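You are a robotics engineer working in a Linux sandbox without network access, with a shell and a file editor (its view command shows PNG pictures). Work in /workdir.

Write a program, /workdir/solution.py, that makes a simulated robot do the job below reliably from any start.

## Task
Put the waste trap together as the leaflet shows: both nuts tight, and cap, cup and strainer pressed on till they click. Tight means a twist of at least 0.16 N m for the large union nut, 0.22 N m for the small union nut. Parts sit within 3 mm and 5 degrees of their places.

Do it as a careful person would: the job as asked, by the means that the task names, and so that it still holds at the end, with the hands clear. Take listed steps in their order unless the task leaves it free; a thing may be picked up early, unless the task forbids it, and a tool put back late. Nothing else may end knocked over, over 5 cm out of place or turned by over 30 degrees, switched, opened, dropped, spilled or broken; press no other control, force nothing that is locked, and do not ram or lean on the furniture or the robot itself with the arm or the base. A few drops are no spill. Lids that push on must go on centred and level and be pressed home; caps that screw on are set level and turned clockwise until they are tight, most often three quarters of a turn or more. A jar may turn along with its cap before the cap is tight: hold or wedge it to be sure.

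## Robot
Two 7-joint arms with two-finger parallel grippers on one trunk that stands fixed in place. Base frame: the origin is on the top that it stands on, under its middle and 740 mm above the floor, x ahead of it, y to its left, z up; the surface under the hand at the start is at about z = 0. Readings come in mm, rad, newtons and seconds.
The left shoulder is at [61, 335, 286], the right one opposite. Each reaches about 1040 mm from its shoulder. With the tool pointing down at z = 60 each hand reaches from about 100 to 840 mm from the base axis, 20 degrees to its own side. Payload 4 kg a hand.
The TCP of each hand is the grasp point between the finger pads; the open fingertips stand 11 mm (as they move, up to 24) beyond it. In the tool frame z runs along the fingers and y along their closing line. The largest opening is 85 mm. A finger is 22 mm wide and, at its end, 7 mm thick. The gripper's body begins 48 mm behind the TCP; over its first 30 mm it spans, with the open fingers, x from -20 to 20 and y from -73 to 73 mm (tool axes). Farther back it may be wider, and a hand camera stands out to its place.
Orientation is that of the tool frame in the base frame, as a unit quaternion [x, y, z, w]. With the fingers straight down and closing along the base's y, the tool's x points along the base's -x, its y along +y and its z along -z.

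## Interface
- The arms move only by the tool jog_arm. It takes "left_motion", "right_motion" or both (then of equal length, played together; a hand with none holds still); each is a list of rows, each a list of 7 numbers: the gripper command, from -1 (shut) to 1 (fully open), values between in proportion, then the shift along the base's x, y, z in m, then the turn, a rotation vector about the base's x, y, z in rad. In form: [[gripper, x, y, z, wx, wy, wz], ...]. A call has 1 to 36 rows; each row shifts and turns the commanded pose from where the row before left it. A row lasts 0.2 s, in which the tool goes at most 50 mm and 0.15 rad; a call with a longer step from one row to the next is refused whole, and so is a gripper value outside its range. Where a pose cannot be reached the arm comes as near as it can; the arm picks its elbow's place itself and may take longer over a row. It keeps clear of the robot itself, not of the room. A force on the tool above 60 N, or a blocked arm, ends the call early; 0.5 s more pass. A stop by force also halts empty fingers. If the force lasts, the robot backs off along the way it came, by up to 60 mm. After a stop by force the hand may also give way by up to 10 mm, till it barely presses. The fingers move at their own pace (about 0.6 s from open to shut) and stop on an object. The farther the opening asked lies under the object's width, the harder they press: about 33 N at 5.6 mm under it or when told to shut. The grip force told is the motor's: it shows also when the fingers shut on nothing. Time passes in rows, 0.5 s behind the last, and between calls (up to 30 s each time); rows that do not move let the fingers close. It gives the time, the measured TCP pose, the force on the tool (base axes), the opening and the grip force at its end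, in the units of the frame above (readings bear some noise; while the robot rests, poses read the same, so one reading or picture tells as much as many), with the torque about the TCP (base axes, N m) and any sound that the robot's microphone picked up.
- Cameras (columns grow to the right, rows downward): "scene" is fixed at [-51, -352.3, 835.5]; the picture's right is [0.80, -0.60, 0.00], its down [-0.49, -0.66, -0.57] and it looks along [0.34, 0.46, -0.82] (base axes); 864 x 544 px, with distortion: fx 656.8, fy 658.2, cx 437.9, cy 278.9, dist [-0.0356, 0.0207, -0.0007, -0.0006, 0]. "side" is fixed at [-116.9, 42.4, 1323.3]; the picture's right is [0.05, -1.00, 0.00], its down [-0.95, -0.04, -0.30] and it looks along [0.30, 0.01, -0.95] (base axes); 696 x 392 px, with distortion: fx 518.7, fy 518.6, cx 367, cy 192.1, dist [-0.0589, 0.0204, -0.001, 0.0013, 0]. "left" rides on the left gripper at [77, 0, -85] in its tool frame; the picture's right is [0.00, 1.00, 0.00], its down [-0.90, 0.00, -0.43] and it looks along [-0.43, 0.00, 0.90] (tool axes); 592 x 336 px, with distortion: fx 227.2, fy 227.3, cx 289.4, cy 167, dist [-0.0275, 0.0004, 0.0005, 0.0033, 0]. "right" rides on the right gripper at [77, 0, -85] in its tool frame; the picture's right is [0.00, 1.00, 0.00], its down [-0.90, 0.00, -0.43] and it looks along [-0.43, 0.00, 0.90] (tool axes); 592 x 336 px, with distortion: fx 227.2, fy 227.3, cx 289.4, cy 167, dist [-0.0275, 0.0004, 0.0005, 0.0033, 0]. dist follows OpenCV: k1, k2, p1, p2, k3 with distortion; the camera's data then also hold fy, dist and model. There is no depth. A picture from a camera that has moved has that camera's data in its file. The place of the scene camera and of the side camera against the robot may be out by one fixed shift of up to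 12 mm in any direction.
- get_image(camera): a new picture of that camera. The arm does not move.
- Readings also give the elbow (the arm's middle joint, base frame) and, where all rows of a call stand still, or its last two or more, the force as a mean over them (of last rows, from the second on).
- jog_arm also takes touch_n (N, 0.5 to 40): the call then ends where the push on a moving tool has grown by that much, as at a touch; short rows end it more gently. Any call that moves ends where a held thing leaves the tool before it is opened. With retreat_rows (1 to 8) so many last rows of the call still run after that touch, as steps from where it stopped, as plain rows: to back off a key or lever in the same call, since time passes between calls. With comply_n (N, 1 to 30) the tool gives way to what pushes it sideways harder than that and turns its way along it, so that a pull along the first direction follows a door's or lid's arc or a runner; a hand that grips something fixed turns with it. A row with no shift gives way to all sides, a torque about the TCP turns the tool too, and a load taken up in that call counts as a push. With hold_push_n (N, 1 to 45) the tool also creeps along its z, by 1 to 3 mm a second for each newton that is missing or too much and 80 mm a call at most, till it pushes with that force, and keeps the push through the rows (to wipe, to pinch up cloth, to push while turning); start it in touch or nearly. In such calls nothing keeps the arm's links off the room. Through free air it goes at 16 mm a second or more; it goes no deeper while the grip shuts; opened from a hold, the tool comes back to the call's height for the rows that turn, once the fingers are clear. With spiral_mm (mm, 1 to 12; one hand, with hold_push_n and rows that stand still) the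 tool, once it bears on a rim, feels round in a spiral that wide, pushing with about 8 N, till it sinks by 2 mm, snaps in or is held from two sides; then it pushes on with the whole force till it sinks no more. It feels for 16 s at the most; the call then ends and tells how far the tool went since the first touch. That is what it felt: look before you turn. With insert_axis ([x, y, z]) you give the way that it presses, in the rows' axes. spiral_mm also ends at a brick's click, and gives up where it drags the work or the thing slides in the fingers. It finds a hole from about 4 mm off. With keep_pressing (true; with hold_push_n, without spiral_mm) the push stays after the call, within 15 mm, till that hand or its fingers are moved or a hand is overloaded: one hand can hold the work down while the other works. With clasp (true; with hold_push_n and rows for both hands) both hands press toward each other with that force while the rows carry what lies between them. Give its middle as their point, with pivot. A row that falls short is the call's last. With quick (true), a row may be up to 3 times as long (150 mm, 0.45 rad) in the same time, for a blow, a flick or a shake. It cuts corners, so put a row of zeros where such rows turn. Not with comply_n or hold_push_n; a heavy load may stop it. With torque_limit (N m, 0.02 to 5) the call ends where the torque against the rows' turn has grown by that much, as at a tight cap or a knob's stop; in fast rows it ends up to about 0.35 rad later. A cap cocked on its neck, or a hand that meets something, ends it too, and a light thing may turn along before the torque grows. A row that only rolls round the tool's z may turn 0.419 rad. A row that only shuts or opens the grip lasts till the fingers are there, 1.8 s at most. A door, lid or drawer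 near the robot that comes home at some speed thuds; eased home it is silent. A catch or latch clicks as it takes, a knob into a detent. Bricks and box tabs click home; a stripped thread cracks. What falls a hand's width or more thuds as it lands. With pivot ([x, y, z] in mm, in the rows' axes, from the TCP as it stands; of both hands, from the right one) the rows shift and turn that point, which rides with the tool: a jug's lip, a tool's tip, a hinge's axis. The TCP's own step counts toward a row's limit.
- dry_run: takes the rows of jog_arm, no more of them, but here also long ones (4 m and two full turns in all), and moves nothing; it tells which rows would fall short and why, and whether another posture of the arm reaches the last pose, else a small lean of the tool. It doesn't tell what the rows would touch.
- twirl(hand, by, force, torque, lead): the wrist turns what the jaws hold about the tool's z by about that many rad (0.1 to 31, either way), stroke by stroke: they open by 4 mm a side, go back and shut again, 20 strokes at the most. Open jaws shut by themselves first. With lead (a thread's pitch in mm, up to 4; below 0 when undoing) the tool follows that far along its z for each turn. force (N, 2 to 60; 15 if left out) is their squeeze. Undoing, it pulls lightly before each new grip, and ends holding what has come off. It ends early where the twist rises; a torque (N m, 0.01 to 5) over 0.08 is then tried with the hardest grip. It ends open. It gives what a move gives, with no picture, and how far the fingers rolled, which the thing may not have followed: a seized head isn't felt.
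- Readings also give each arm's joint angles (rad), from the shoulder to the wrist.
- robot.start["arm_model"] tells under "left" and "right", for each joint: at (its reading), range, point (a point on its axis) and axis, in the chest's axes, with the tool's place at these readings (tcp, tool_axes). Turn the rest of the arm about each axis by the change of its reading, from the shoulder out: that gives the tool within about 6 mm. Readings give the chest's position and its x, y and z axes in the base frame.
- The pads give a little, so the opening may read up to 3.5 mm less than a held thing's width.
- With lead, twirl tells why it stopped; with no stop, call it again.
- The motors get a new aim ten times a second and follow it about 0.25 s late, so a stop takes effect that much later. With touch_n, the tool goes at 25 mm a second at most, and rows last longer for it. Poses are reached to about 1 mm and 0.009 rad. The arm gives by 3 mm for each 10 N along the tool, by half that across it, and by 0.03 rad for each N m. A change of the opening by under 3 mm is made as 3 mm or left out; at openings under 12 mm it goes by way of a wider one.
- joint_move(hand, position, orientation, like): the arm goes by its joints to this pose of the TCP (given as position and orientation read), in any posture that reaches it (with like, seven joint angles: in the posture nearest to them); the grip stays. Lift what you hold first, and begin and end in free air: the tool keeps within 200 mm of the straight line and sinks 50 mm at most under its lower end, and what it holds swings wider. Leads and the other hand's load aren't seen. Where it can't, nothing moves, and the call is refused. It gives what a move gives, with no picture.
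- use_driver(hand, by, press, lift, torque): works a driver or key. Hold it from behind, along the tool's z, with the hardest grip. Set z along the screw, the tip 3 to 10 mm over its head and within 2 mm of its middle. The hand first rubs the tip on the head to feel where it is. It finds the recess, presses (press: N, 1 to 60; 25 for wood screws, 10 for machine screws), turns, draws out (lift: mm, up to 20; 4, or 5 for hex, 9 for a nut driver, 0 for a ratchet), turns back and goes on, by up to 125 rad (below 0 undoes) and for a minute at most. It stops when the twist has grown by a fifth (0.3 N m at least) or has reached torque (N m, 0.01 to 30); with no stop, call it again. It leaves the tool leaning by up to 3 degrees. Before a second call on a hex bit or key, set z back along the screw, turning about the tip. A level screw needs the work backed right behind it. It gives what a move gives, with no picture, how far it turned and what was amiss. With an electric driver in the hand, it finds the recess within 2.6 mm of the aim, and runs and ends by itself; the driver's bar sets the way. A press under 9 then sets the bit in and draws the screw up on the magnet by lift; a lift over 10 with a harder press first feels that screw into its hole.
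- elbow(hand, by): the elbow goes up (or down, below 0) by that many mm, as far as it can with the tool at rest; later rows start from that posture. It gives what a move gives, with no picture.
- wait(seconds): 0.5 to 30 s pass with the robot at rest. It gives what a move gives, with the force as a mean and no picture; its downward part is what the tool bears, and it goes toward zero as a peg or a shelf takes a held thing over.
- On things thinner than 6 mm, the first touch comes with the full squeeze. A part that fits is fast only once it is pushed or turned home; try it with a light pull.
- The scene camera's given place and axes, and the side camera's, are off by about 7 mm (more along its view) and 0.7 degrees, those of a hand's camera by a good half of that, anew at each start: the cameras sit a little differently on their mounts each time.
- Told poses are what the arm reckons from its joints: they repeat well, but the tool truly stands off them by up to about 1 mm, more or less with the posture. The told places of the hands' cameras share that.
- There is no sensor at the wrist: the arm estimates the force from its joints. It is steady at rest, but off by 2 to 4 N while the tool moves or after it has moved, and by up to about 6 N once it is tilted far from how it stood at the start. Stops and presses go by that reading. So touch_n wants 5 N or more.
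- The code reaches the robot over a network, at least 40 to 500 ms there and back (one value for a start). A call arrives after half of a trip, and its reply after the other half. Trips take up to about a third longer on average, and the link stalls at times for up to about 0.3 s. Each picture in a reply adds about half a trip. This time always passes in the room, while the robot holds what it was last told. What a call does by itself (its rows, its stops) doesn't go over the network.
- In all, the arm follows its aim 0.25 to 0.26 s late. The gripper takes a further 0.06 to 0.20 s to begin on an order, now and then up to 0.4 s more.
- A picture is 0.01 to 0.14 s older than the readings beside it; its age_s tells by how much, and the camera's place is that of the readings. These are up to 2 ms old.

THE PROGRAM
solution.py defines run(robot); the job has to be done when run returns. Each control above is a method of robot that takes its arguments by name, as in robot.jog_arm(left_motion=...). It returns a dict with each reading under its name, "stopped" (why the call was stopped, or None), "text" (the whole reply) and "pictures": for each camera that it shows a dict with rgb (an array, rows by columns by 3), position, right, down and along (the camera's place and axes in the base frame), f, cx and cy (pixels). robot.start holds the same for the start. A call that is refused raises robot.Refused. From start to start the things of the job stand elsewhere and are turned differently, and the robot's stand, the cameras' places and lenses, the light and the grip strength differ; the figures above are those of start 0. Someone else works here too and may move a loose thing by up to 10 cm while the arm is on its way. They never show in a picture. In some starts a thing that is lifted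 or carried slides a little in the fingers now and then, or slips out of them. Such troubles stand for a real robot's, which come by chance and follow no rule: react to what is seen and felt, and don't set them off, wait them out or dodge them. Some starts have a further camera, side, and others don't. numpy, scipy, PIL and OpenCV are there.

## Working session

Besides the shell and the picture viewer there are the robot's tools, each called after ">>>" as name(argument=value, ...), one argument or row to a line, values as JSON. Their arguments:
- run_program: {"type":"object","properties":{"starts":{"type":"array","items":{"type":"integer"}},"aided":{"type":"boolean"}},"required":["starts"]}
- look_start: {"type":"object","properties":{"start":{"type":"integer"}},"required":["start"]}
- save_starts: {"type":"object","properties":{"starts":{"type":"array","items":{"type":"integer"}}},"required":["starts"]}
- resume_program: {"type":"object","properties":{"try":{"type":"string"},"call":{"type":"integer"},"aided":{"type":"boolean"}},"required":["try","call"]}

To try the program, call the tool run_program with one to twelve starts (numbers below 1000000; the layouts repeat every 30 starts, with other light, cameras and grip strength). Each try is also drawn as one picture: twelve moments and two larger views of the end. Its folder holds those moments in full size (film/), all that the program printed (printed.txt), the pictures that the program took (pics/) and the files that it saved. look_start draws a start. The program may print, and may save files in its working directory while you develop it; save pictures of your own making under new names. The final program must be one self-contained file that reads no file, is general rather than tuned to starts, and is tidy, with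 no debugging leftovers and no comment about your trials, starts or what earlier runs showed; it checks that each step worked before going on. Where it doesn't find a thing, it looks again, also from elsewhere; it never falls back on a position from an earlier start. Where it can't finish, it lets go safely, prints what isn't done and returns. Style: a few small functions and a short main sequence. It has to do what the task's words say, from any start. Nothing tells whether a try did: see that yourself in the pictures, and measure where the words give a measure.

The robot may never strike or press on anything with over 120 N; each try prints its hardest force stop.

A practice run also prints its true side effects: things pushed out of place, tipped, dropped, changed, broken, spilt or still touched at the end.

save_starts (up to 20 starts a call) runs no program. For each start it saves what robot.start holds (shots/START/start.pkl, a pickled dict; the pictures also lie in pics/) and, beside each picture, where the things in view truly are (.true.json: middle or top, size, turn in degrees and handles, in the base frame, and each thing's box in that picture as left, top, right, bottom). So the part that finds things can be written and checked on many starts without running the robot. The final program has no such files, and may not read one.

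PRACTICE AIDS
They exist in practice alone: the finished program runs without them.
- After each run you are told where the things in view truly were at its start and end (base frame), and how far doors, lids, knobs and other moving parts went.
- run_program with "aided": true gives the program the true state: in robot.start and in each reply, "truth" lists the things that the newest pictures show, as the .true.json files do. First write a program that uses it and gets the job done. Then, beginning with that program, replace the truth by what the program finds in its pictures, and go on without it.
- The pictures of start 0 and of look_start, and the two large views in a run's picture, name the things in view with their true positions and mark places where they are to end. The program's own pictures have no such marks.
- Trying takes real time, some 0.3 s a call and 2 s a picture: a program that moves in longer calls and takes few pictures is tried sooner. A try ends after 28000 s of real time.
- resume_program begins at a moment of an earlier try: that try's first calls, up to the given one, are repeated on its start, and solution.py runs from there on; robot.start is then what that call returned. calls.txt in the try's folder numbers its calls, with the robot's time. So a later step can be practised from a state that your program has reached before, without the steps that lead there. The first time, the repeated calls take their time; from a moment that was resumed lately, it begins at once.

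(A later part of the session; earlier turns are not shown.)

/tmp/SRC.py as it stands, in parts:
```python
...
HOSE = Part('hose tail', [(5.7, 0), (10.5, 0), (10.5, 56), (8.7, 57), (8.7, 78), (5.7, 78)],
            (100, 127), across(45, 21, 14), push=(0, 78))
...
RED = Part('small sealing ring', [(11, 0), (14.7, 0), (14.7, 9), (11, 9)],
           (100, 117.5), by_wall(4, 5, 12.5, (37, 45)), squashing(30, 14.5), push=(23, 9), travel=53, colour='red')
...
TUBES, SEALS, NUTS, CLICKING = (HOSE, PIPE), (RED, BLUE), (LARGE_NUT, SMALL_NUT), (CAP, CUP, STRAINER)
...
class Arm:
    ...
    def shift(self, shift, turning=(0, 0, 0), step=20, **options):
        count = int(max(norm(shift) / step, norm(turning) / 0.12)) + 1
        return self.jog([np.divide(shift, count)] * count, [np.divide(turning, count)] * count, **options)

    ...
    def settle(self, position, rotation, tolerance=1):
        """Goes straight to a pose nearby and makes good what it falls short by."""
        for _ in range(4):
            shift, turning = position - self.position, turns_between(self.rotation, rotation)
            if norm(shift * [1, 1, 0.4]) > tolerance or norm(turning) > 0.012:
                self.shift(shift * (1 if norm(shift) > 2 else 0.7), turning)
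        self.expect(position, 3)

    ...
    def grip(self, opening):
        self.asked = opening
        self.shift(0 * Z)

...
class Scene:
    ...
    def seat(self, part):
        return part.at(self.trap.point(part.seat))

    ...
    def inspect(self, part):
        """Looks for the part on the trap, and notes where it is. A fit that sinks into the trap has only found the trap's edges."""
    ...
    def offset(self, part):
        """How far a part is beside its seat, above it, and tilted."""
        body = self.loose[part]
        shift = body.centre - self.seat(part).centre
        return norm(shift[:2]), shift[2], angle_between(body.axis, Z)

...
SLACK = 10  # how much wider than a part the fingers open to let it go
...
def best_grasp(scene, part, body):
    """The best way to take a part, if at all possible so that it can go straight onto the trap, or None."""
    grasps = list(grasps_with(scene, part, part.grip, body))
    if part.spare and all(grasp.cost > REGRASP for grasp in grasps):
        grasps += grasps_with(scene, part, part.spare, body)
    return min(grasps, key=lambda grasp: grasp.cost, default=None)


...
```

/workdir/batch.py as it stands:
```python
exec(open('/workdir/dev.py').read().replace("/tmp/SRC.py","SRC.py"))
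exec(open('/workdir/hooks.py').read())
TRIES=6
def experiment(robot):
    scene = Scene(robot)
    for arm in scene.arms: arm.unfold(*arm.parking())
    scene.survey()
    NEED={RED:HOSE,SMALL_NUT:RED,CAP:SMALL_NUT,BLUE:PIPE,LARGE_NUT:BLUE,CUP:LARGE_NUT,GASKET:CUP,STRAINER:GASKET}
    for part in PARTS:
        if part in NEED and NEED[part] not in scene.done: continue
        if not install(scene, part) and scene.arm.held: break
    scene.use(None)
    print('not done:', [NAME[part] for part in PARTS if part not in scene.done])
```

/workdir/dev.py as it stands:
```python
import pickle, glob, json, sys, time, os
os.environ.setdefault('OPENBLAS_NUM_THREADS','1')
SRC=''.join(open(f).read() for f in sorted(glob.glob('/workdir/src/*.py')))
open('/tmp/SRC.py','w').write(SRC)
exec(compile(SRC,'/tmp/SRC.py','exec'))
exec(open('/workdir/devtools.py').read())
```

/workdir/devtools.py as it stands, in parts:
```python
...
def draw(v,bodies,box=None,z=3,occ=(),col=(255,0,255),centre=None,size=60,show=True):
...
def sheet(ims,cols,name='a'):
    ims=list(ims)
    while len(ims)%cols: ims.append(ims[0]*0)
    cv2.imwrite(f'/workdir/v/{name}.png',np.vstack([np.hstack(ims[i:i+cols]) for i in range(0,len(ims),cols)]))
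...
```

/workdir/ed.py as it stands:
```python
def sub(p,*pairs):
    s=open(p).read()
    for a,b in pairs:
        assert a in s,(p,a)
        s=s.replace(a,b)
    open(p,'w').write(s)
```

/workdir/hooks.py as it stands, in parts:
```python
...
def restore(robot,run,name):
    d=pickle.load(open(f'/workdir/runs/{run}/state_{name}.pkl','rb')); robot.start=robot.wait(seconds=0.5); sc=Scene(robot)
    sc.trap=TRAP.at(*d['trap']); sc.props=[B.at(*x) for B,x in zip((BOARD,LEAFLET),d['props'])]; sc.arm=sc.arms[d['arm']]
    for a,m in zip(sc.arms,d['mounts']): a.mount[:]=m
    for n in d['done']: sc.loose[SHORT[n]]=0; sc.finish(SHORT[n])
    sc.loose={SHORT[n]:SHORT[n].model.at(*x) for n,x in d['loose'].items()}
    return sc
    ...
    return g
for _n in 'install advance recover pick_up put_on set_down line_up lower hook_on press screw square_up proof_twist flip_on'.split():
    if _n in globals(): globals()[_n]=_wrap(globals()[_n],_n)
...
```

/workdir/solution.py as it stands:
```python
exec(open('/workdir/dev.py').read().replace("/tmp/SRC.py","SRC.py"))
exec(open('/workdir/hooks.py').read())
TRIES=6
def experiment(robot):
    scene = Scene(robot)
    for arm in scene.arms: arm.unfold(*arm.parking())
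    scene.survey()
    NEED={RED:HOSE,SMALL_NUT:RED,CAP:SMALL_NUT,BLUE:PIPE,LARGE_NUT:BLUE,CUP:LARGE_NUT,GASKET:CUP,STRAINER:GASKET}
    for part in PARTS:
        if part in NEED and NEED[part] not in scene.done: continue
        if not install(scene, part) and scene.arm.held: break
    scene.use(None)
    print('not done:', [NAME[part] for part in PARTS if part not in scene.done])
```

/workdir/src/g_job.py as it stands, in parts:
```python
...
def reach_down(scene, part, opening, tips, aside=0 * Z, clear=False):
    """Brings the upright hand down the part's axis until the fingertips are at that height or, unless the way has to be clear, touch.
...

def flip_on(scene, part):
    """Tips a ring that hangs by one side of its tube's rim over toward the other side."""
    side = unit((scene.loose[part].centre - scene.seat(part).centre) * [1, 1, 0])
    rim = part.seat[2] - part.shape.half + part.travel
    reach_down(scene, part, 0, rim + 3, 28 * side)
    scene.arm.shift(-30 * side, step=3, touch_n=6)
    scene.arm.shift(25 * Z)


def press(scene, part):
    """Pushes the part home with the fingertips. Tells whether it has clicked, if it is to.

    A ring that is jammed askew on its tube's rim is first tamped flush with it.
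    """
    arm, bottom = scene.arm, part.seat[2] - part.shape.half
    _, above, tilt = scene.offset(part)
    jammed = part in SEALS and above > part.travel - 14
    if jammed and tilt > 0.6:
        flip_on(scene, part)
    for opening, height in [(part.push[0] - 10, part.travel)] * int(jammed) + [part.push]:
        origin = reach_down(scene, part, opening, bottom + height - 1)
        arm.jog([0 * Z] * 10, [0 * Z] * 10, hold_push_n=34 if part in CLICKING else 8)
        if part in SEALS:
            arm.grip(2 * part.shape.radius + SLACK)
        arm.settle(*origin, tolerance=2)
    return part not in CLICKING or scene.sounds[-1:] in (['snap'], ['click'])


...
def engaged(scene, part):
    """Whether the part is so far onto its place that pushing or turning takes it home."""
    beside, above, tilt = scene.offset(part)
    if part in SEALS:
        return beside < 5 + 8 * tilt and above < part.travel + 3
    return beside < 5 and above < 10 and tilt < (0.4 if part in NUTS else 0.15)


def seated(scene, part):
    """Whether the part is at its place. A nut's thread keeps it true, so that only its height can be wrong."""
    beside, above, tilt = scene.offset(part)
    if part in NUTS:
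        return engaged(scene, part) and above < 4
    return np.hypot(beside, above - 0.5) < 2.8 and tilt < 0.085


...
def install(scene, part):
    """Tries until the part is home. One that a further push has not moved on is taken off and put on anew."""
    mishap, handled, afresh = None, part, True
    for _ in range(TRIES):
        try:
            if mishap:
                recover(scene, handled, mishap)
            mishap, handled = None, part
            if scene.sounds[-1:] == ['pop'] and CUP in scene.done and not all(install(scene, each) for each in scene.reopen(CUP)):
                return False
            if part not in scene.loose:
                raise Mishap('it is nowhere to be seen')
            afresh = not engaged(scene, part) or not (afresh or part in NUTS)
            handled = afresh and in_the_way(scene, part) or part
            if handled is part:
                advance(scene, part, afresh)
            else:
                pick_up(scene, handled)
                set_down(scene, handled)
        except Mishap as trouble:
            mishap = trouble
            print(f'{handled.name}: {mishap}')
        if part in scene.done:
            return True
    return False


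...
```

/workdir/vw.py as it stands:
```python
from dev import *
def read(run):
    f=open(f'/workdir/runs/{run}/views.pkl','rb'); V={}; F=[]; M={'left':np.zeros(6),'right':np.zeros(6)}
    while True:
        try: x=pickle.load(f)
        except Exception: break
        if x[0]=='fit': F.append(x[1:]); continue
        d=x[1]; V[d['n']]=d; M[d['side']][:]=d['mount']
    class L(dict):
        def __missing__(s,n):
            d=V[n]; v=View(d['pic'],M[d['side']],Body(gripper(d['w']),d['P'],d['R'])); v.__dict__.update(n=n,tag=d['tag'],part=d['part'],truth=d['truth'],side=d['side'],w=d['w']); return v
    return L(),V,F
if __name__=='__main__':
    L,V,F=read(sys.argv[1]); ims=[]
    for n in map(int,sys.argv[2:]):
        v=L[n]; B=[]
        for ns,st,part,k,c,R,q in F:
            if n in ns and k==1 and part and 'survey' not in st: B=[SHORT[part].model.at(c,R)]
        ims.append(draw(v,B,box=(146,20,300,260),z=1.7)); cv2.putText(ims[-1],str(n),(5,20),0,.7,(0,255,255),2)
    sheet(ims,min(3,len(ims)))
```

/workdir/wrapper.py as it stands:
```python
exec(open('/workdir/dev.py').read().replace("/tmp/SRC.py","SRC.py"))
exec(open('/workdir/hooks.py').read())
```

```bash
cd /workdir; ./lgp 050_start223 red 2000 200 | awk '$1>291 && $1<307 || $1>366&&$1<381 || $1>443&&$1<458' | grep -E " \. |view|>" ; grep -n "view" runs/050_start223/log.txt | awk '$2>469' | head -0; for r in runs/050* runs/046*; do echo -n "$(basename $r): "; awk '/> install/{p=$4} (p=="red"||p=="blue")&&/< offset/{o=$4 $5 $6; if(o!=last && $4+0<1e9) printf "%s ", o; last=o} (p=="red"||p=="blue")&&/> (press|hook_on|flip_on)/{printf "%s:%s ", $3, $4}' $r/log.txt | sed -E 's/\([0-9]{2,3}\.[0-9]+,-[0-9.]+,[0-9.]+\)//g'; echo; done
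```

```text
 291.4 . l [340.3 133.8 177.7] f [-0.7 -0.1 -1.3] mz -0.11 w 85.1 0.1 
 291.4 view 42 ([338.0, 99.0, 141.0], 15) T[242.3, 124.7, 0. ] -15.0
 291.4 > track_trap [call 117]
 291.4 refine v[40, 41, 42] solids 9 <[242.9 123.7 0. ] t0.0> d[-0.6 -0.9 0. ] rot[ 0. 0. -0.2] q 0.45 
 291.4 refine v[40, 41, 42] solids 1 <[338.9 98.1 114.2] t6.7> d[-0.5 0.8 -3.3] rot[-2. 6.4 0.2] q 0.43 
 291.4 refine v[40, 41, 42] solids 1 <[339.1 97.7 141.3] t13.6> d[ 0.1 0. -0.7] rot[ 0.8 2. -0.2] q 0.56 
 291.4 refine v[40, 41, 42] solids 1 <[339. 97.7 141.3] t166.6> d[ 0. 0.1 -0.5] rot[-2.6 3.8 -1.1] q 0.55 
 291.4 refine v[40, 41, 42] solids 1 <[339.1 97.7 141.3] t166.4> d[-0.1 0.1 -1. ] rot[3.3 1.3 0.4] q 0.55 
 291.4 > advance red False [call 117]
 291.4 > press red [call 117]
 295.9 . l [340.4 97.3 209.3] f [ 0. 0.6 -0.3] mz 0.08 w 22.9 0.0 
 296.8 . l [339. 97.3 209.1] f [ 0.5 1. -0.7] mz 0.08 w 22.9 0.1 
 299.6 . l [339.8 96.5 166.9] f [-1.4 1. 0.6] mz -0.01 w 22.9 0.1 ["row 11: TOUCH; the commanded pose now lies on the row's line, as far along as the tool go"]
 300.8 . l [339.3 97. 166.9] f [-0.7 0.1 0.4] mz -0.02 w 22.9 0.4 ["row 2: TOUCH"]
 303.4 . l [339.5 96.7 166.1] f [-1.4 0.3 7.6] mz -0.01 w 23.3 0.7 
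 305.1 . l [339.5 96.6 166.3] f [-0.9 0.1 -0.2] mz 0.08 w 40.0 0.0 
 306.4 . l [339.1 97.5 205.5] f [-1. 0.4 -1.4] mz -0.06 w 40.0 0.0 
 306.4 > inspect red [call 124]
 366.5 . l [357.1 127.6 177.5] f [-0.9 0. -0.5] mz -0.05 w 85.1 0.1 
 366.5 view 48 ([338.0, 99.0, 141.0], 15) T[242.3, 124.7, 0. ] -15.0
 366.5 > track_trap [call 140]
 366.5 refine v[46, 47, 48] solids 9 <[242.8 124.1 0. ] t0.0> d[-0.1 0.4 0. ] rot[ 0. 0. -0.3] q 0.41 
 366.5 refine v[46, 47, 48] solids 1 <[339.5 98.6 114. ] t4.4> d[ 0.2 0.9 -3.5] rot[ 4.4 0.8 -0. ] q 0.38 
 366.5 refine v[46, 47, 48] solids 1 <[338.4 97.9 142. ] t14.3> d[-0. -0. -0.6] rot[ 0.8 -2.8 0.5] q 0.52 
 366.5 refine v[46, 47, 48] solids 1 <[338.4 97.9 142.1] t13.8> d[ 0. 0. -0.6] rot[ 1.2 -4.8 0.8] q 0.51 
 366.5 refine v[46, 47, 48] solids 1 <[338.4 97.9 142. ] t13.9> d[-0.1 -0. -0.8] rot[ 2.5 -1.7 0.8] q 0.52 
 366.5 > advance red False [call 140]
 366.5 > press red [call 140]
 370.4 . l [339.4 97.5 209.3] f [0.3 0.3 0.1] mz -0.01 w 23.3 0.0 
 373.2 . l [339.8 97.5 166.4] f [-0.2 0. 0.5] mz -0.06 w 23.3 0.3 ["row 11: TOUCH; the commanded pose now lies on the row's line, as far along as the tool go"]
 374.3 . l [340.3 97.1 166.4] f [-0.5 0.4 0. ] mz 0.05 w 23.3 0.3 ["row 2: TOUCH"]
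 377.0 . l [340.2 97.4 165.9] f [-1.1 0.7 7.8] mz 0.04 w 23.7 0.8 
 378.5 . l [340.2 97.4 166. ] f [-0.3 0.6 -1.4] mz 0.04 w 39.2 0.1 
 379.8 . l [338.6 98.2 205.5] f [ 0. 1.1 -0.9] mz -0.02 w 39.2 0.0 
 379.8 > inspect red [call 146]
 443.4 . l [373.8 96.7 177.3] f [-1.7 0.6 -0.7] mz -0.05 w 85.1 0.1 
 443.4 view 54 ([338.0, 99.0, 140.0], 15) T[242.3, 124.7, 0. ] -15.0
 443.4 > track_trap [call 162]
 443.4 refine v[52, 53, 54] solids 9 <[243. 123.7 0. ] t0.0> d[0.2 0. 0. ] rot[0. 0. 0.4] q 0.44 
 443.4 refine v[52, 53, 54] solids 1 <[338.3 98.3 112.4] t3.2> d[-1.3 0.4 -5.1] rot[ 0.6 3.2 -0.1] q 0.44 
 443.4 refine v[52, 53, 54] solids 1 <[338.7 98.1 141.6] t19.0> d[0.1 0.1 0.3] rot[ 1.7 -4. 1.4] q 0.52 
 443.4 refine v[52, 53, 54] solids 1 <[338.7 98.1 141.5] t161.1> d[ 0. -0.2 -0.3] rot[-4.2 -2. -0.6] q 0.52 
 443.4 refine v[52, 53, 54] solids 1 <[338.2 98.3 140.6] t163.4> d[-0.5 -0. -2.2] rot[-2.2 -6.9 1.1] q 0.38 
 443.4 > advance red False [call 162]
 443.4 > press red [call 162]
 447.2 . l [340.2 97.8 210.7] f [-0.3 0.9 -1. ] mz -0.09 w 22.9 0.1 
 450.0 . l [340.9 98. 168.7] f [-1.1 0.7 -0.6] mz 0.0 w 22.9 0.1 ["row 11: TOUCH; the commanded pose now lies on the row's line, as far along as the tool go"]
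 451.2 . l [340.5 98. 166.1] f [-0.5 1.1 0.3] mz 0.06 w 23.3 1.5 ["row 3: TOUCH"]
 453.9 . l [341.2 97.7 165.5] f [-0.8 1.1 7.8] mz 0.07 w 23.7 2.6 
 455.6 . l [341.2 97.9 165.8] f [-1. 0.8 -1. ] mz 0.01 w 39.2 0.0 
 456.9 . l [339. 98.1 204.9] f [-0.4 0.8 -1.3] mz -0.11 w 39.2 0.0 
 456.9 > inspect red [call 168]
050_start212:  hook_on:red (0.63,25.68,0.27) press:red (0.49,0.69,0.11) (0.21,0.58,0.08) press:red (0.28,0.74,0.03)  hook_on:blue (0.53,52.93,0.14) press:blue (1.04,0.78,0.03) 
050_start213:  hook_on:red (1.54,-2.51,0.02) press:red (0.94,-1.11,0.06)  hook_on:blue (0.23,0.84,0.06) 
050_start215:   hook_on:red (0.15,0.60,0.08)  hook_on:blue (0.65,1.03,0.01) 
050_start217:  hook_on:red (0.29,1.48,0.05)   hook_on:blue (0.33,40.90,0.18) press:blue (0.78,1.32,0.03) 
050_start219:  hook_on:red (1.48,-0.48,0.04)  hook_on:blue (0.49,54.44,0.20) press:blue (0.27,1.27,0.04) 
050_start221:  hook_on:red (0.51,24.20,0.21) press:red (0.73,0.54,0.06)  hook_on:blue (0.27,1.10,0.04) 
050_start223:  hook_on:red (0.48,23.76,0.24) press:red (1.13,24.53,0.32) (0.96,24.46,0.24) press:red (1.02,23.31,0.24) (0.90,24.06,0.33) press:red (0.21,23.40,0.29)  hook_on:blue (0.27,0.37,0.02) 
050_start230:  hook_on:red (1.48,0.09,0.02)  hook_on:blue (0.36,34.64,0.11) press:blue (0.33,0.90,0.02) 
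050_start233:  hook_on:red (0.89,26.15,0.36) press:red (0.02,1.56,0.05)   hook_on:blue (0.76,0.72,0.03) 
050_start235:  hook_on:red (0.62,1.61,0.03)  hook_on:blue (0.69,1.13,0.04) 
050_start237:  hook_on:red (0.73,1.07,0.07)  hook_on:blue (0.84,0.59,0.05) 
050_start239:  hook_on:red (0.32,24.75,0.26) press:red (0.59,0.78,0.02)  hook_on:blue (0.39,0.24,0.06) 
046_start120:  hook_on:red (0.97,1.65,0.10) press:red (0.10,1.58,0.05)  hook_on:blue (0.28,41.83,0.21) press:blue (0.40,1.51,0.02) 
046_start134:  hook_on:red (0.83,25.35,0.33) press:red (0.59,0.19,0.07)  hook_on:blue (0.76,51.23,0.23) press:blue (0.32,0.68,0.04) 
046_start135:    
046_start136:  hook_on:red (0.87,0.60,0.04)  hook_on:blue (0.47,1.38,0.02) 
046_start138:  hook_on:red (0.47,0.07,0.00)  hook_on:blue (0.61,0.42,0.02) 
046_start139:  hook_on:red (0.65,0.81,0.06)  hook_on:blue (0.56,0.57,0.03) 
046_start141:  hook_on:red (0.49,1.33,0.05)  hook_on:blue (0.43,0.56,0.03) 
046_start142:  hook_on:red (0.72,0.60,0.04)  hook_on:blue (1.19,54.75,0.33) press:blue (1.10,0.65,0.05) 
046_start143:  hook_on:red (0.70,0.81,0.04)  hook_on:blue (0.29,-0.16,0.05) 
046_start144:   hook_on:red (1.07,0.64,0.04)  hook_on:blue (0.48,0.42,0.03) 
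046_start146:  hook_on:red (0.45,0.75,0.06)  hook_on:blue (0.23,0.74,0.03) 
046_start148:  hook_on:red (0.52,25.86,0.30) press:red (0.18,0.82,0.01)  hook_on:blue (0.65,0.66,0.05) 
```

```bash
cd /workdir; python - <<'E'
from vw import *
L,V,F=read('050_start223')
ims=[]
for n in range(40,58):
    v=L[n]; ims.append(draw(v,[],centre=(338,99,140),size=45,z=2.2)); cv2.putText(ims[-1],str(n),(5,20),0,.7,(0,255,255),2)
sheet(ims,6)
for n in V:
    if n>=40 and RED.name in V[n]['truth']: print(n,V[n]['part'],V[n]['truth'][RED.name]['centre'],V[n]['truth'][RED.name]['tilt'],end=' | ')
E
```

```text
40 red [338.0, 99.0, 141.0] 15 | 41 red [338.0, 99.0, 141.0] 15 | 42 red [338.0, 99.0, 141.0] 15 | 43 red [338.0, 99.0, 141.0] 15 | 44 red [338.0, 99.0, 141.0] 15 | 45 red [338.0, 99.0, 141.0] 15 | 46 red [338.0, 99.0, 141.0] 15 | 47 red [338.0, 99.0, 141.0] 15 | 48 red [338.0, 99.0, 141.0] 15 | 49 red [338.0, 99.0, 140.0] 15 | 50 red [338.0, 99.0, 140.0] 15 | 51 red [338.0, 99.0, 140.0] 15 | 52 red [338.0, 99.0, 140.0] 15 | 53 red [338.0, 99.0, 140.0] 15 | 54 red [338.0, 99.0, 140.0] 15 | 55 red [339.0, 99.0, 139.0] 12 | 56 red [339.0, 99.0, 139.0] 12 | 57 red [339.0, 99.0, 139.0] 12 | 58 blue [339.0, 99.0, 139.0] 12 | 59 blue [339.0, 99.0, 139.0] 12 | 60 blue [339.0, 99.0, 139.0] 12 | 61 blue [339.0, 99.0, 139.0] 12 | 62 blue [339.0, 99.0, 139.0] 12 | 63 blue [339.0, 99.0, 139.0] 12 | 64 blue [339.0, 99.0, 139.0] 12 | 65 lnut [339.0, 99.0, 139.0] 12 | 66 lnut [339.0, 99.0, 139.0] 12 | 67 lnut [339.0, 99.0, 139.0] 12 | 68 lnut [339.0, 99.0, 139.0] 11 | 69 lnut [339.0, 98.0, 118.0] 0 | 70 lnut [339.0, 98.0, 118.0] 0 | 71 lnut [339.0, 98.0, 118.0] 0 | 72 cup [339.0, 98.0, 118.0] 0 | 73 cup [339.0, 98.0, 118.0] 0 | 74 cup [339.0, 98.0, 118.0] 0 | 75 cup [339.0, 98.0, 118.0] 0 | 76 cup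 [339.0, 98.0, 118.0] 0 | 77 cup [339.0, 98.0, 118.0] 0 | 78 cup [339.0, 98.0, 118.0] 0 | 79 cup [339.0, 98.0, 118.0] 0 | 80 cup [339.0, 98.0, 118.0] 0 | 81 cup [339.0, 99.0, 118.0] 0 | 82 cup [339.0, 99.0, 118.0] 0 | 83 cup [339.0, 99.0, 118.0] 0 | 84 gasket [339.0, 99.0, 118.0] 0 | 85 gasket [339.0, 99.0, 118.0] 0 | 86 gasket [339.0, 99.0, 118.0] 0 | 87 gasket [339.0, 99.0, 118.0] 0 | 88 gasket [339.0, 99.0, 118.0] 0 | 89 gasket [339.0, 99.0, 118.0] 0 | 90 gasket [339.0, 99.0, 118.0] 0 | 91 strainer [339.0, 99.0, 118.0] 0 | 92 strainer [339.0, 99.0, 118.0] 0 | 93 strainer [339.0, 99.0, 118.0] 0 | 94 strainer [339.0, 99.0, 118.0] 0 | 95 strainer [339.0, 99.0, 118.0] 0 | 96 strainer [339.0, 99.0, 118.0] 0 | 97 strainer [339.0, 99.0, 118.0] 0 | 
```

View /workdir/v/a.png

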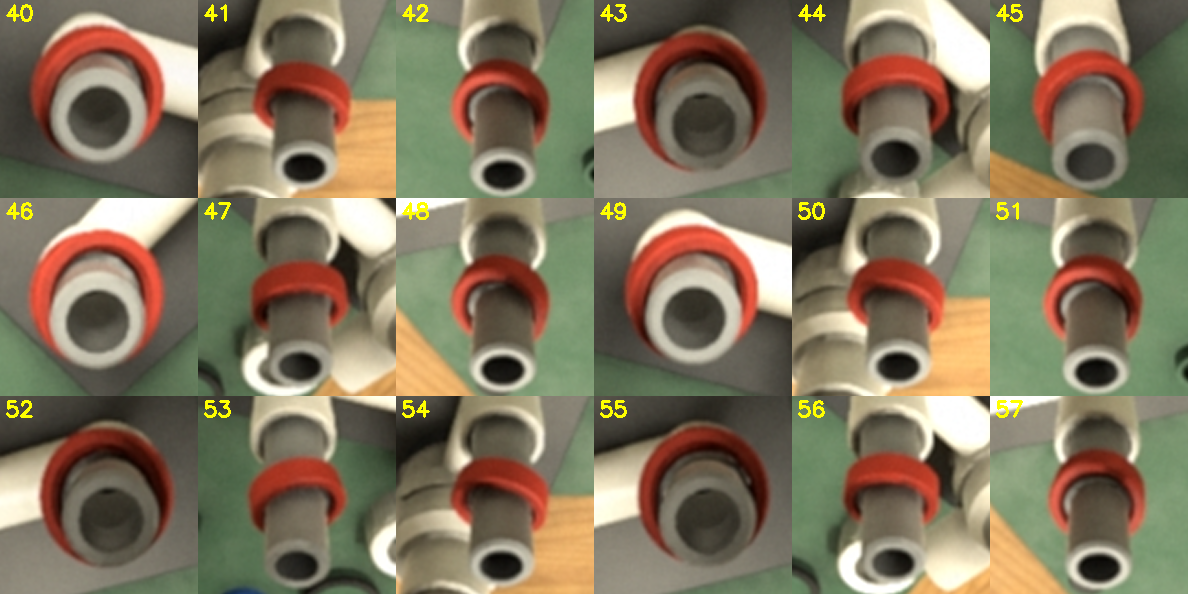

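```bash
cd /workdir; python - <<'E'
import ed
ed.sub('src/g_job.py',
('''def press(scene, part):
''','''def ease_over(scene):
    """Levels the small ring where it is wedged on the hose's shoulder, with the fingers close round the neck above it."""
    neck, shoulder = HOSE.shape.profile[3]
    origin = reach_down(scene, RED, 2 * neck + SLACK, HOSE.seat[2] + shoulder + 9)
    scene.arm.grip(2 * neck + 1)
    scene.arm.shift(-11 * Z, step=1.5)
    scene.arm.grip(2 * neck + SLACK)
    scene.arm.settle(*origin, tolerance=2)


def press(scene, part):
'''),
('''        flip_on(scene, part)
    for opening''','''        flip_on(scene, part)
    if part is RED and not jammed and above > 15:
        ease_over(scene)
    for opening'''),
("return np.hypot(beside, above - 0.5) < 2.8 and tilt < 0.085","return np.hypot(beside, above - 0.5) < 2.8 and tilt < (0.15 if part in SEALS else 0.085)"),
('''            afresh = not engaged(scene, part) or not (afresh or part in NUTS)
''','''            stuck = not afresh and part not in NUTS and best_grasp(scene, part, scene.loose[part]) is not None
            afresh = stuck or not engaged(scene, part)
'''))
ed.sub('hooks.py',("proof_twist flip_on'","proof_twist flip_on ease_over'"))
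E
cat wrapper.py > solution.py; cat >> solution.py <<'E'
def experiment(robot):
    sc=restore(robot,'050_start223','red'); sc.arm=sc.arms[0]
    sc.inspect(RED); print(sc.offset(RED))
    ease_over(sc); sc.inspect(RED); print(sc.offset(RED))
    install(sc,RED); print([NAME[p] for p in sc.done])
E
python -c "import dev"
```

```text
(no output)
```

>>> resume_program(
  try="050_start223",
  call=117,
  aided=true,
)

```text
start 223: the program ran to its end; ended at 351 s after 30 calls; force stops 0; side effects: none; picture: runs/051_start223/film.png
truly, at the start (base frame, mm): bottle trap middle [286.0, 114.0, 61.0], turned -15.0 degrees; tail pipe middle [505.0, 170.0, 39.0], turned 72.0 degrees; hose tail middle [389.0, -60.0, 47.0], turned 127.0 degrees; large sealing ring middle [373.0, 334.0, 13.0], turned 54.0 degrees; small sealing ring middle [290.0, -131.0, 13.0], turned -32.0 degrees; sink gasket middle [300.0, 319.0, 19.0], turned -90.0 degrees; large union nut middle [261.0, 244.0, 22.0], turned -90.0 degrees; small union nut middle [308.0, -219.0, 14.0], turned -67.0 degrees; blanking cap middle [244.0, -57.0, 17.0], turned -60.0 degrees; waste cup middle [496.0, 366.0, 26.0], turned -90.0 degrees; sink strainer middle [432.0, -158.0, 27.0], turned -123.0 degrees; green work board middle [342.0, 84.0, 12.0], turned -90.0 degrees; waste trap leaflet middle [615.0, 80.0, 133.0], turned -90.0 degrees
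truly, at the end (base frame, mm): bottle trap middle [286.0, 114.0, 61.0], turned -15.0 degrees; tail pipe middle [242.0, 125.0, 131.0], turned 43.0 degrees; hose tail middle [339.0, 98.0, 127.0], turned 142.0 degrees; large sealing ring middle [373.0, 334.0, 13.0], turned 54.0 degrees; small sealing ring middle [339.0, 98.0, 118.0], turned 6.0 degrees; sink gasket middle [300.0, 319.0, 19.0], turned -90.0 degrees; large union nut middle [261.0, 244.0, 22.0], turned -90.0 degrees; small union nut middle [308.0, -219.0, 14.0], turned -67.0 degrees; blanking cap middle [244.0, -57.0, 17.0], turned -60.0 degrees; waste cup middle [496.0, 366.0, 26.0], turned -90.0 degrees; sink strainer middle [432.0, -158.0, 27.0], turned -123.0 degrees; green work board middle [342.0, 84.0, 12.0], turned -90.0 degrees; waste trap leaflet middle [615.0, 80.0, 133.0], turned -90.0 degrees
(0.8881011017506485, 24.32977018488765, 0.3277149816436391)
(0.6772735704670021, -0.0397988992354783, 0.055835736778701316)
['hose', 'pipe', 'red']
sim 351.1 real 86 cpu 9 views 9
```

```bash
cd /workdir; ./sm 050_start215 red 30 200; echo; ./sm 050_start215 cup 30 200; echo; ./lgp 050_start237 cap 200 170 | grep -E "refine|view|!|> (lower|line_up|recover|press)|offset| \. " | sed -n '22,62p'; grep -c "fell short\|out of reach" runs/050*/log.txt
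```

```text
 238.5 < offset (133.21, -105.00, 0.00)
 238.5 < plan_grasp G(left [ 294.6 -119.5 38.3] slant 37 open 21 span 5 h 4 cost 8.5 [-0.74 0.95 1.53 -0.73 1.03 2.38])
 253.1 view 34 ([284.0, -112.0, 13.0], 0)
 258.8 < plan_grasp G(left [ 294.8 -118.5 38.3] slant 37 open 21 span 5 h 4 cost 7.1 [-0.74 0.94 1.53 -0.73 1.03 2.38])
 274.6 . l [ 295.5 -119. 177.6] f [-1. -0.9 -1.9] mz -0.12 w 0.0 25.3 ['row 4: the held thing left the tool; SYNC']
 274.6 ! line_up it slipped out of the fingers
 283.6 > search [ 295.5 -119. 177.6] [call 104]
 286.7 view 37 ([284.0, -111.0, 13.0], 0)
 316.2 < find_parts {red:<[ 283.6 -109.5 12.5] t0.0>, cap:<[ 233.5 -214.8 9. ] t0.0>, snut:<[ 225.4 -125.7 21.5] t0.0>, strainer:<[ 361.9 -213.4 23.3] t16.3>}
 316.2 < offset (131.98, -105.00, 0.00)
 316.2 < plan_grasp G(left [ 295.1 -117.3 38.3] slant 37 open 21 span 5 h 4 cost 6.7 [-0.74 0.94 1.53 -0.73 1.03 2.39])
 354.0 < plan_grasp G(left [ 295.3 -117.3 38.3] slant 37 open 21 span 5 h 4 cost 7.2 [-0.74 0.94 1.53 -0.73 1.03 2.39])
 373.1 view 46 ([308.0, 29.0, 201.0], 1)
 375.5 > hook_on red [call 129]
 389.8 > inspect red [call 136]
 392.6 view 47 ([270.0, 20.0, 118.0], 0)
 404.9 < offset (0.15, 0.60, 0.08)

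 800.7 < offset (238.26, -147.00, 0.00)
 800.7 < plan_grasp G(left [360.3 328. 58.6] slant 0 open 74 span 58 h 38 cost 2.0 [-0.02 0.47 2.31 0. 0.36 1.02])
 807.4 view 78 ([361.0, 327.0, 32.0], 0)
 812.4 < plan_grasp G(left [360.2 327.6 58.6] slant 0 open 74 span 58 h 38 cost 2.0 [-0.02 0.47 2.31 0. 0.36 -0.02])
 826.4 . l [359.6 327.5 84. ] f [-0.8 -1.4 -0.4] mz 0.01 w 35.3 3.1 ['row 6: the held thing left the tool; SYNC']
 830.0 > search [360.1 327.6 32. ] [call 268]
 833.4 view 81 ([360.0, 329.0, 32.0], 0)
 861.4 < find_parts {gasket:<[254.2 316. 18.5] t0.0>, cup:<[359.5 329.8 32. ] t0.0>}
 861.4 < offset (240.16, -147.00, 0.00)
 861.4 < plan_grasp G(left [359.5 329.8 58.6] slant 0 open 74 span 58 h 38 cost 2.0 [-0.02 0.46 2.32 0. 0.36 0.51])
 888.1 < plan_grasp G(left [359.5 329.5 58.6] slant 0 open 74 span 58 h 38 cost 2.0 [-0.02 0.46 2.32 0. 0.36 -0.54])
 904.6 view 90 ([215.0, 96.0, 218.0], 0)
 907.5 > lower cup [call 292]
 913.9 > press cup [call 295]
 913.9 < offset (0.21, 1.62, 0.02)
 921.6 . l [245.9 117.8 225.8] f [-2.6 2.9 33.4] mz 0.12 w 34.6 6.4 ['heard: snap']
 922.9 . l [244.9 120.7 238.9] f [ 1.1 -2.1 -2.1] mz -0.14 w 32.4 0.0 ['row 2: the held thing left the tool; SYNC']
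 924.0 > inspect cup [call 301]
 925.9 view 91 ([247.0, 117.0, 179.0], 0)
 936.6 < offset (0.32, 0.67, 0.01)

 632.7 . l [ 182.9 -114.1 30. ] f [-1. 0.4 -1.2] mz 0.14 w 25.5 32.5 
 634.7 . l [ 182.6 -114.1 55.2] f [-1.4 0.5 -2.4] mz 0.01 w 25.5 32.8 
 634.7 > line_up cap [ 0.4 0.7 -0.6 0.4 -0.7 -0.6 -0.9 -0. -0.5] [call 206]
 643.0 . l [316.1 -6.1 216.7] f [ 0.1 0.7 -0.8] mz -0.12 w 25.5 32.7 
 643.0 view 67 ([305.0, -18.0, 202.0], 1) T[405.1, -1.2, 0. ] -170.0
 643.0 refine v[67] solids 1 <[305.4 -17.2 203. ] t0.5> d[ 0.7 0.2 -1.7] rot[-0.2 0.2 -0. ] q 0.65 
 643.0 refine v[67] solids 1 <[298.9 -21.7 203.1] t0.5> d[-5.8 -4.2 -1.6] rot[-0.2 0.2 -0. ] q 0.85 
 643.0 refine v[67] solids 13 <[403.9 -0.5 0. ] t0.0> d[ 1. -0.8 0. ] rot[ 0. 0. -0.7] q 0.47 
 643.0 refine v[67] solids 1 <[304.9 -17.4 127. ] t0.0> d[-0.4 -0.4 0. ] rot[0. 0. 0.] q 0.52 
 645.2 . l [322.3 -1.3 217.6] f [-0.8 0.4 -1. ] mz 0.0 w 25.5 32.7 
 645.2 view 68 ([311.0, -13.0, 203.0], 1) T[405.1, -1.2, 0. ] -170.0
 645.2 refine v[68] solids 1 <[304.9 -17.1 204.4] t0.7> d[-0.2 -0.2 0.4] rot[-0.1 0.1 -0. ] q 0.86 
 645.2 refine v[68] solids 1 <[304.1 -18.1 204.4] t0.6> d[-0.9 -1.1 0.4] rot[-0.1 0.1 -0. ] q 0.85 
 645.2 refine v[68] solids 13 <[403.7 -2. 0. ] t0.0> d[ 0.2 -1. 0. ] rot[ 0. 0. -0.7] q 0.49 
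 645.2 refine v[68] solids 1 <[304.1 -18.3 127. ] t0.0> d[-0.8 -0.9 0. ] rot[0. 0. 0.] q 0.54 
 647.0 . l [321.3 -2.4 217.4] f [-0.2 0.3 -0.6] mz -0.1 w 25.5 32.9 
 647.0 > lower cap [call 211]
 649.4 . l [321.7 -2.7 188.8] f [-1.2 0.8 -0.4] mz 0.02 w 25.5 32.1 ["row 8: TOUCH"]
 651.3 . l [321.9 -2.6 188.6] f [0.2 2. 0.4] mz -0.02 w 25.5 32.4 ["row 6: TOUCH"]
 668.6 . l [320.5 -0.8 188.4] f [-0.4 -1.7 6.8] mz 0.0 w 25.5 33.1 ['the left tool went since the first touch: [-1.2, 2.0, -0.4]']
 669.9 . l [320.5 0.2 188.4] f [-1.5 1.5 -2.1] mz -0.03 w 25.5 32.5 ["row 3: TOUCH"]
 669.9 ! lower it does not go on
 669.9 ! put_on it does not go on
 669.9 ! advance it does not go on
 669.9 > recover cap [call 215]
 671.0 . l [320.4 1.5 217.2] f [-0.9 0.4 -2.2] mz -0.08 w 25.5 32.6 
 688.5 . l [327.5 92.1 74.4] f [-1.5 1.8 1.5] mz -0.05 w 25.5 33.0 
 691.4 . l [327.6 91.5 41.5] f [-1. 1.5 1.2] mz -0.02 w 25.5 33.0 ["row 10: TOUCH; the commanded pose now lies on the row's line, as far along as the tool go"]
 692.5 . l [327.6 91.4 41.4] f [-1.2 1. 0.4] mz -0.03 w 35.6 0.0 
 694.4 . l [342.4 95.9 67.3] f [-2.1 0.2 -1. ] mz -0.05 w 36.1 0.0 
 694.4 < offset (108.71, -143.00, 0.00)
 700.7 . l [283.9 141.5 86.8] f [-1.7 0.4 -0.2] mz -0.01 w 85.1 0.0 
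 700.7 view 69 ([327.0, 91.0, 17.0], 0) T[405.1, -1.2, 0. ] -170.0
 704.7 . l [344.9 107.8 87.4] f [-2.8 0.3 -0.4] mz -0.05 w 85.1 0.1 
 704.7 view 70 ([327.0, 91.0, 17.0], 0) T[405.1, -1.2, 0. ] -170.0
 704.7 refine v[69, 70] solids 1 <[322.6 91.8 14.9] t1.5> d[ 8.6 1.8 -2.1] rot[0.3 1.5 0. ] q 0.37 
 704.7 refine v[69, 70] solids 1 <[325.9 93.1 18.8] t3.3> d[-0.1 -0.2 0. ] rot[-1.5 0.4 -0.1] q 0.70 
 704.7 refine v[69, 70] solids 1 <[325.6 93.1 18.5] t177.5> d[-0.5 -0.3 -0.2] rot[-2.1 1. -0.1] q 0.41 
 704.7 refine v[69, 70] solids 1 <[325.9 93.1 18.8] t3.4> d[-0.2 -0.4 0.2] rot[-2.1 0.7 -0.1] q 0.70 
 704.7 refine v[69, 70] solids 1 <[325.6 93. 18.6] t177.9> d[-0.5 -0.5 0.1] rot[-2.6 2. -0. ] q 0.41 
 704.7 refine v[69, 70] solids 1 <[325.9 93.1 18.8] t3.4> d[-0.2 -0.3 0.2] rot[-1.7 0.2 -0.1] q 0.70 
runs/050_start212/log.txt:0
runs/050_start213/log.txt:0
runs/050_start215/log.txt:0
runs/050_start217/log.txt:0
runs/050_start219/log.txt:0
runs/050_start221/log.txt:0
runs/050_start223/log.txt:0
runs/050_start230/log.txt:0
runs/050_start233/log.txt:2
runs/050_start235/log.txt:0
runs/050_start237/log.txt:0
runs/050_start239/log.txt:0
```

```bash
cd /workdir; cp batch.py solution.py; sed -i 's/^TRIES=6/TRIES=8/' solution.py batch.py; python -c "import dev"; rm -rf /tmp/src_050; cp -r src /tmp/src_050; df -h /workdir | tail -1
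```

```text
/dev/vda        252G  9.1G   73G  12% /
```

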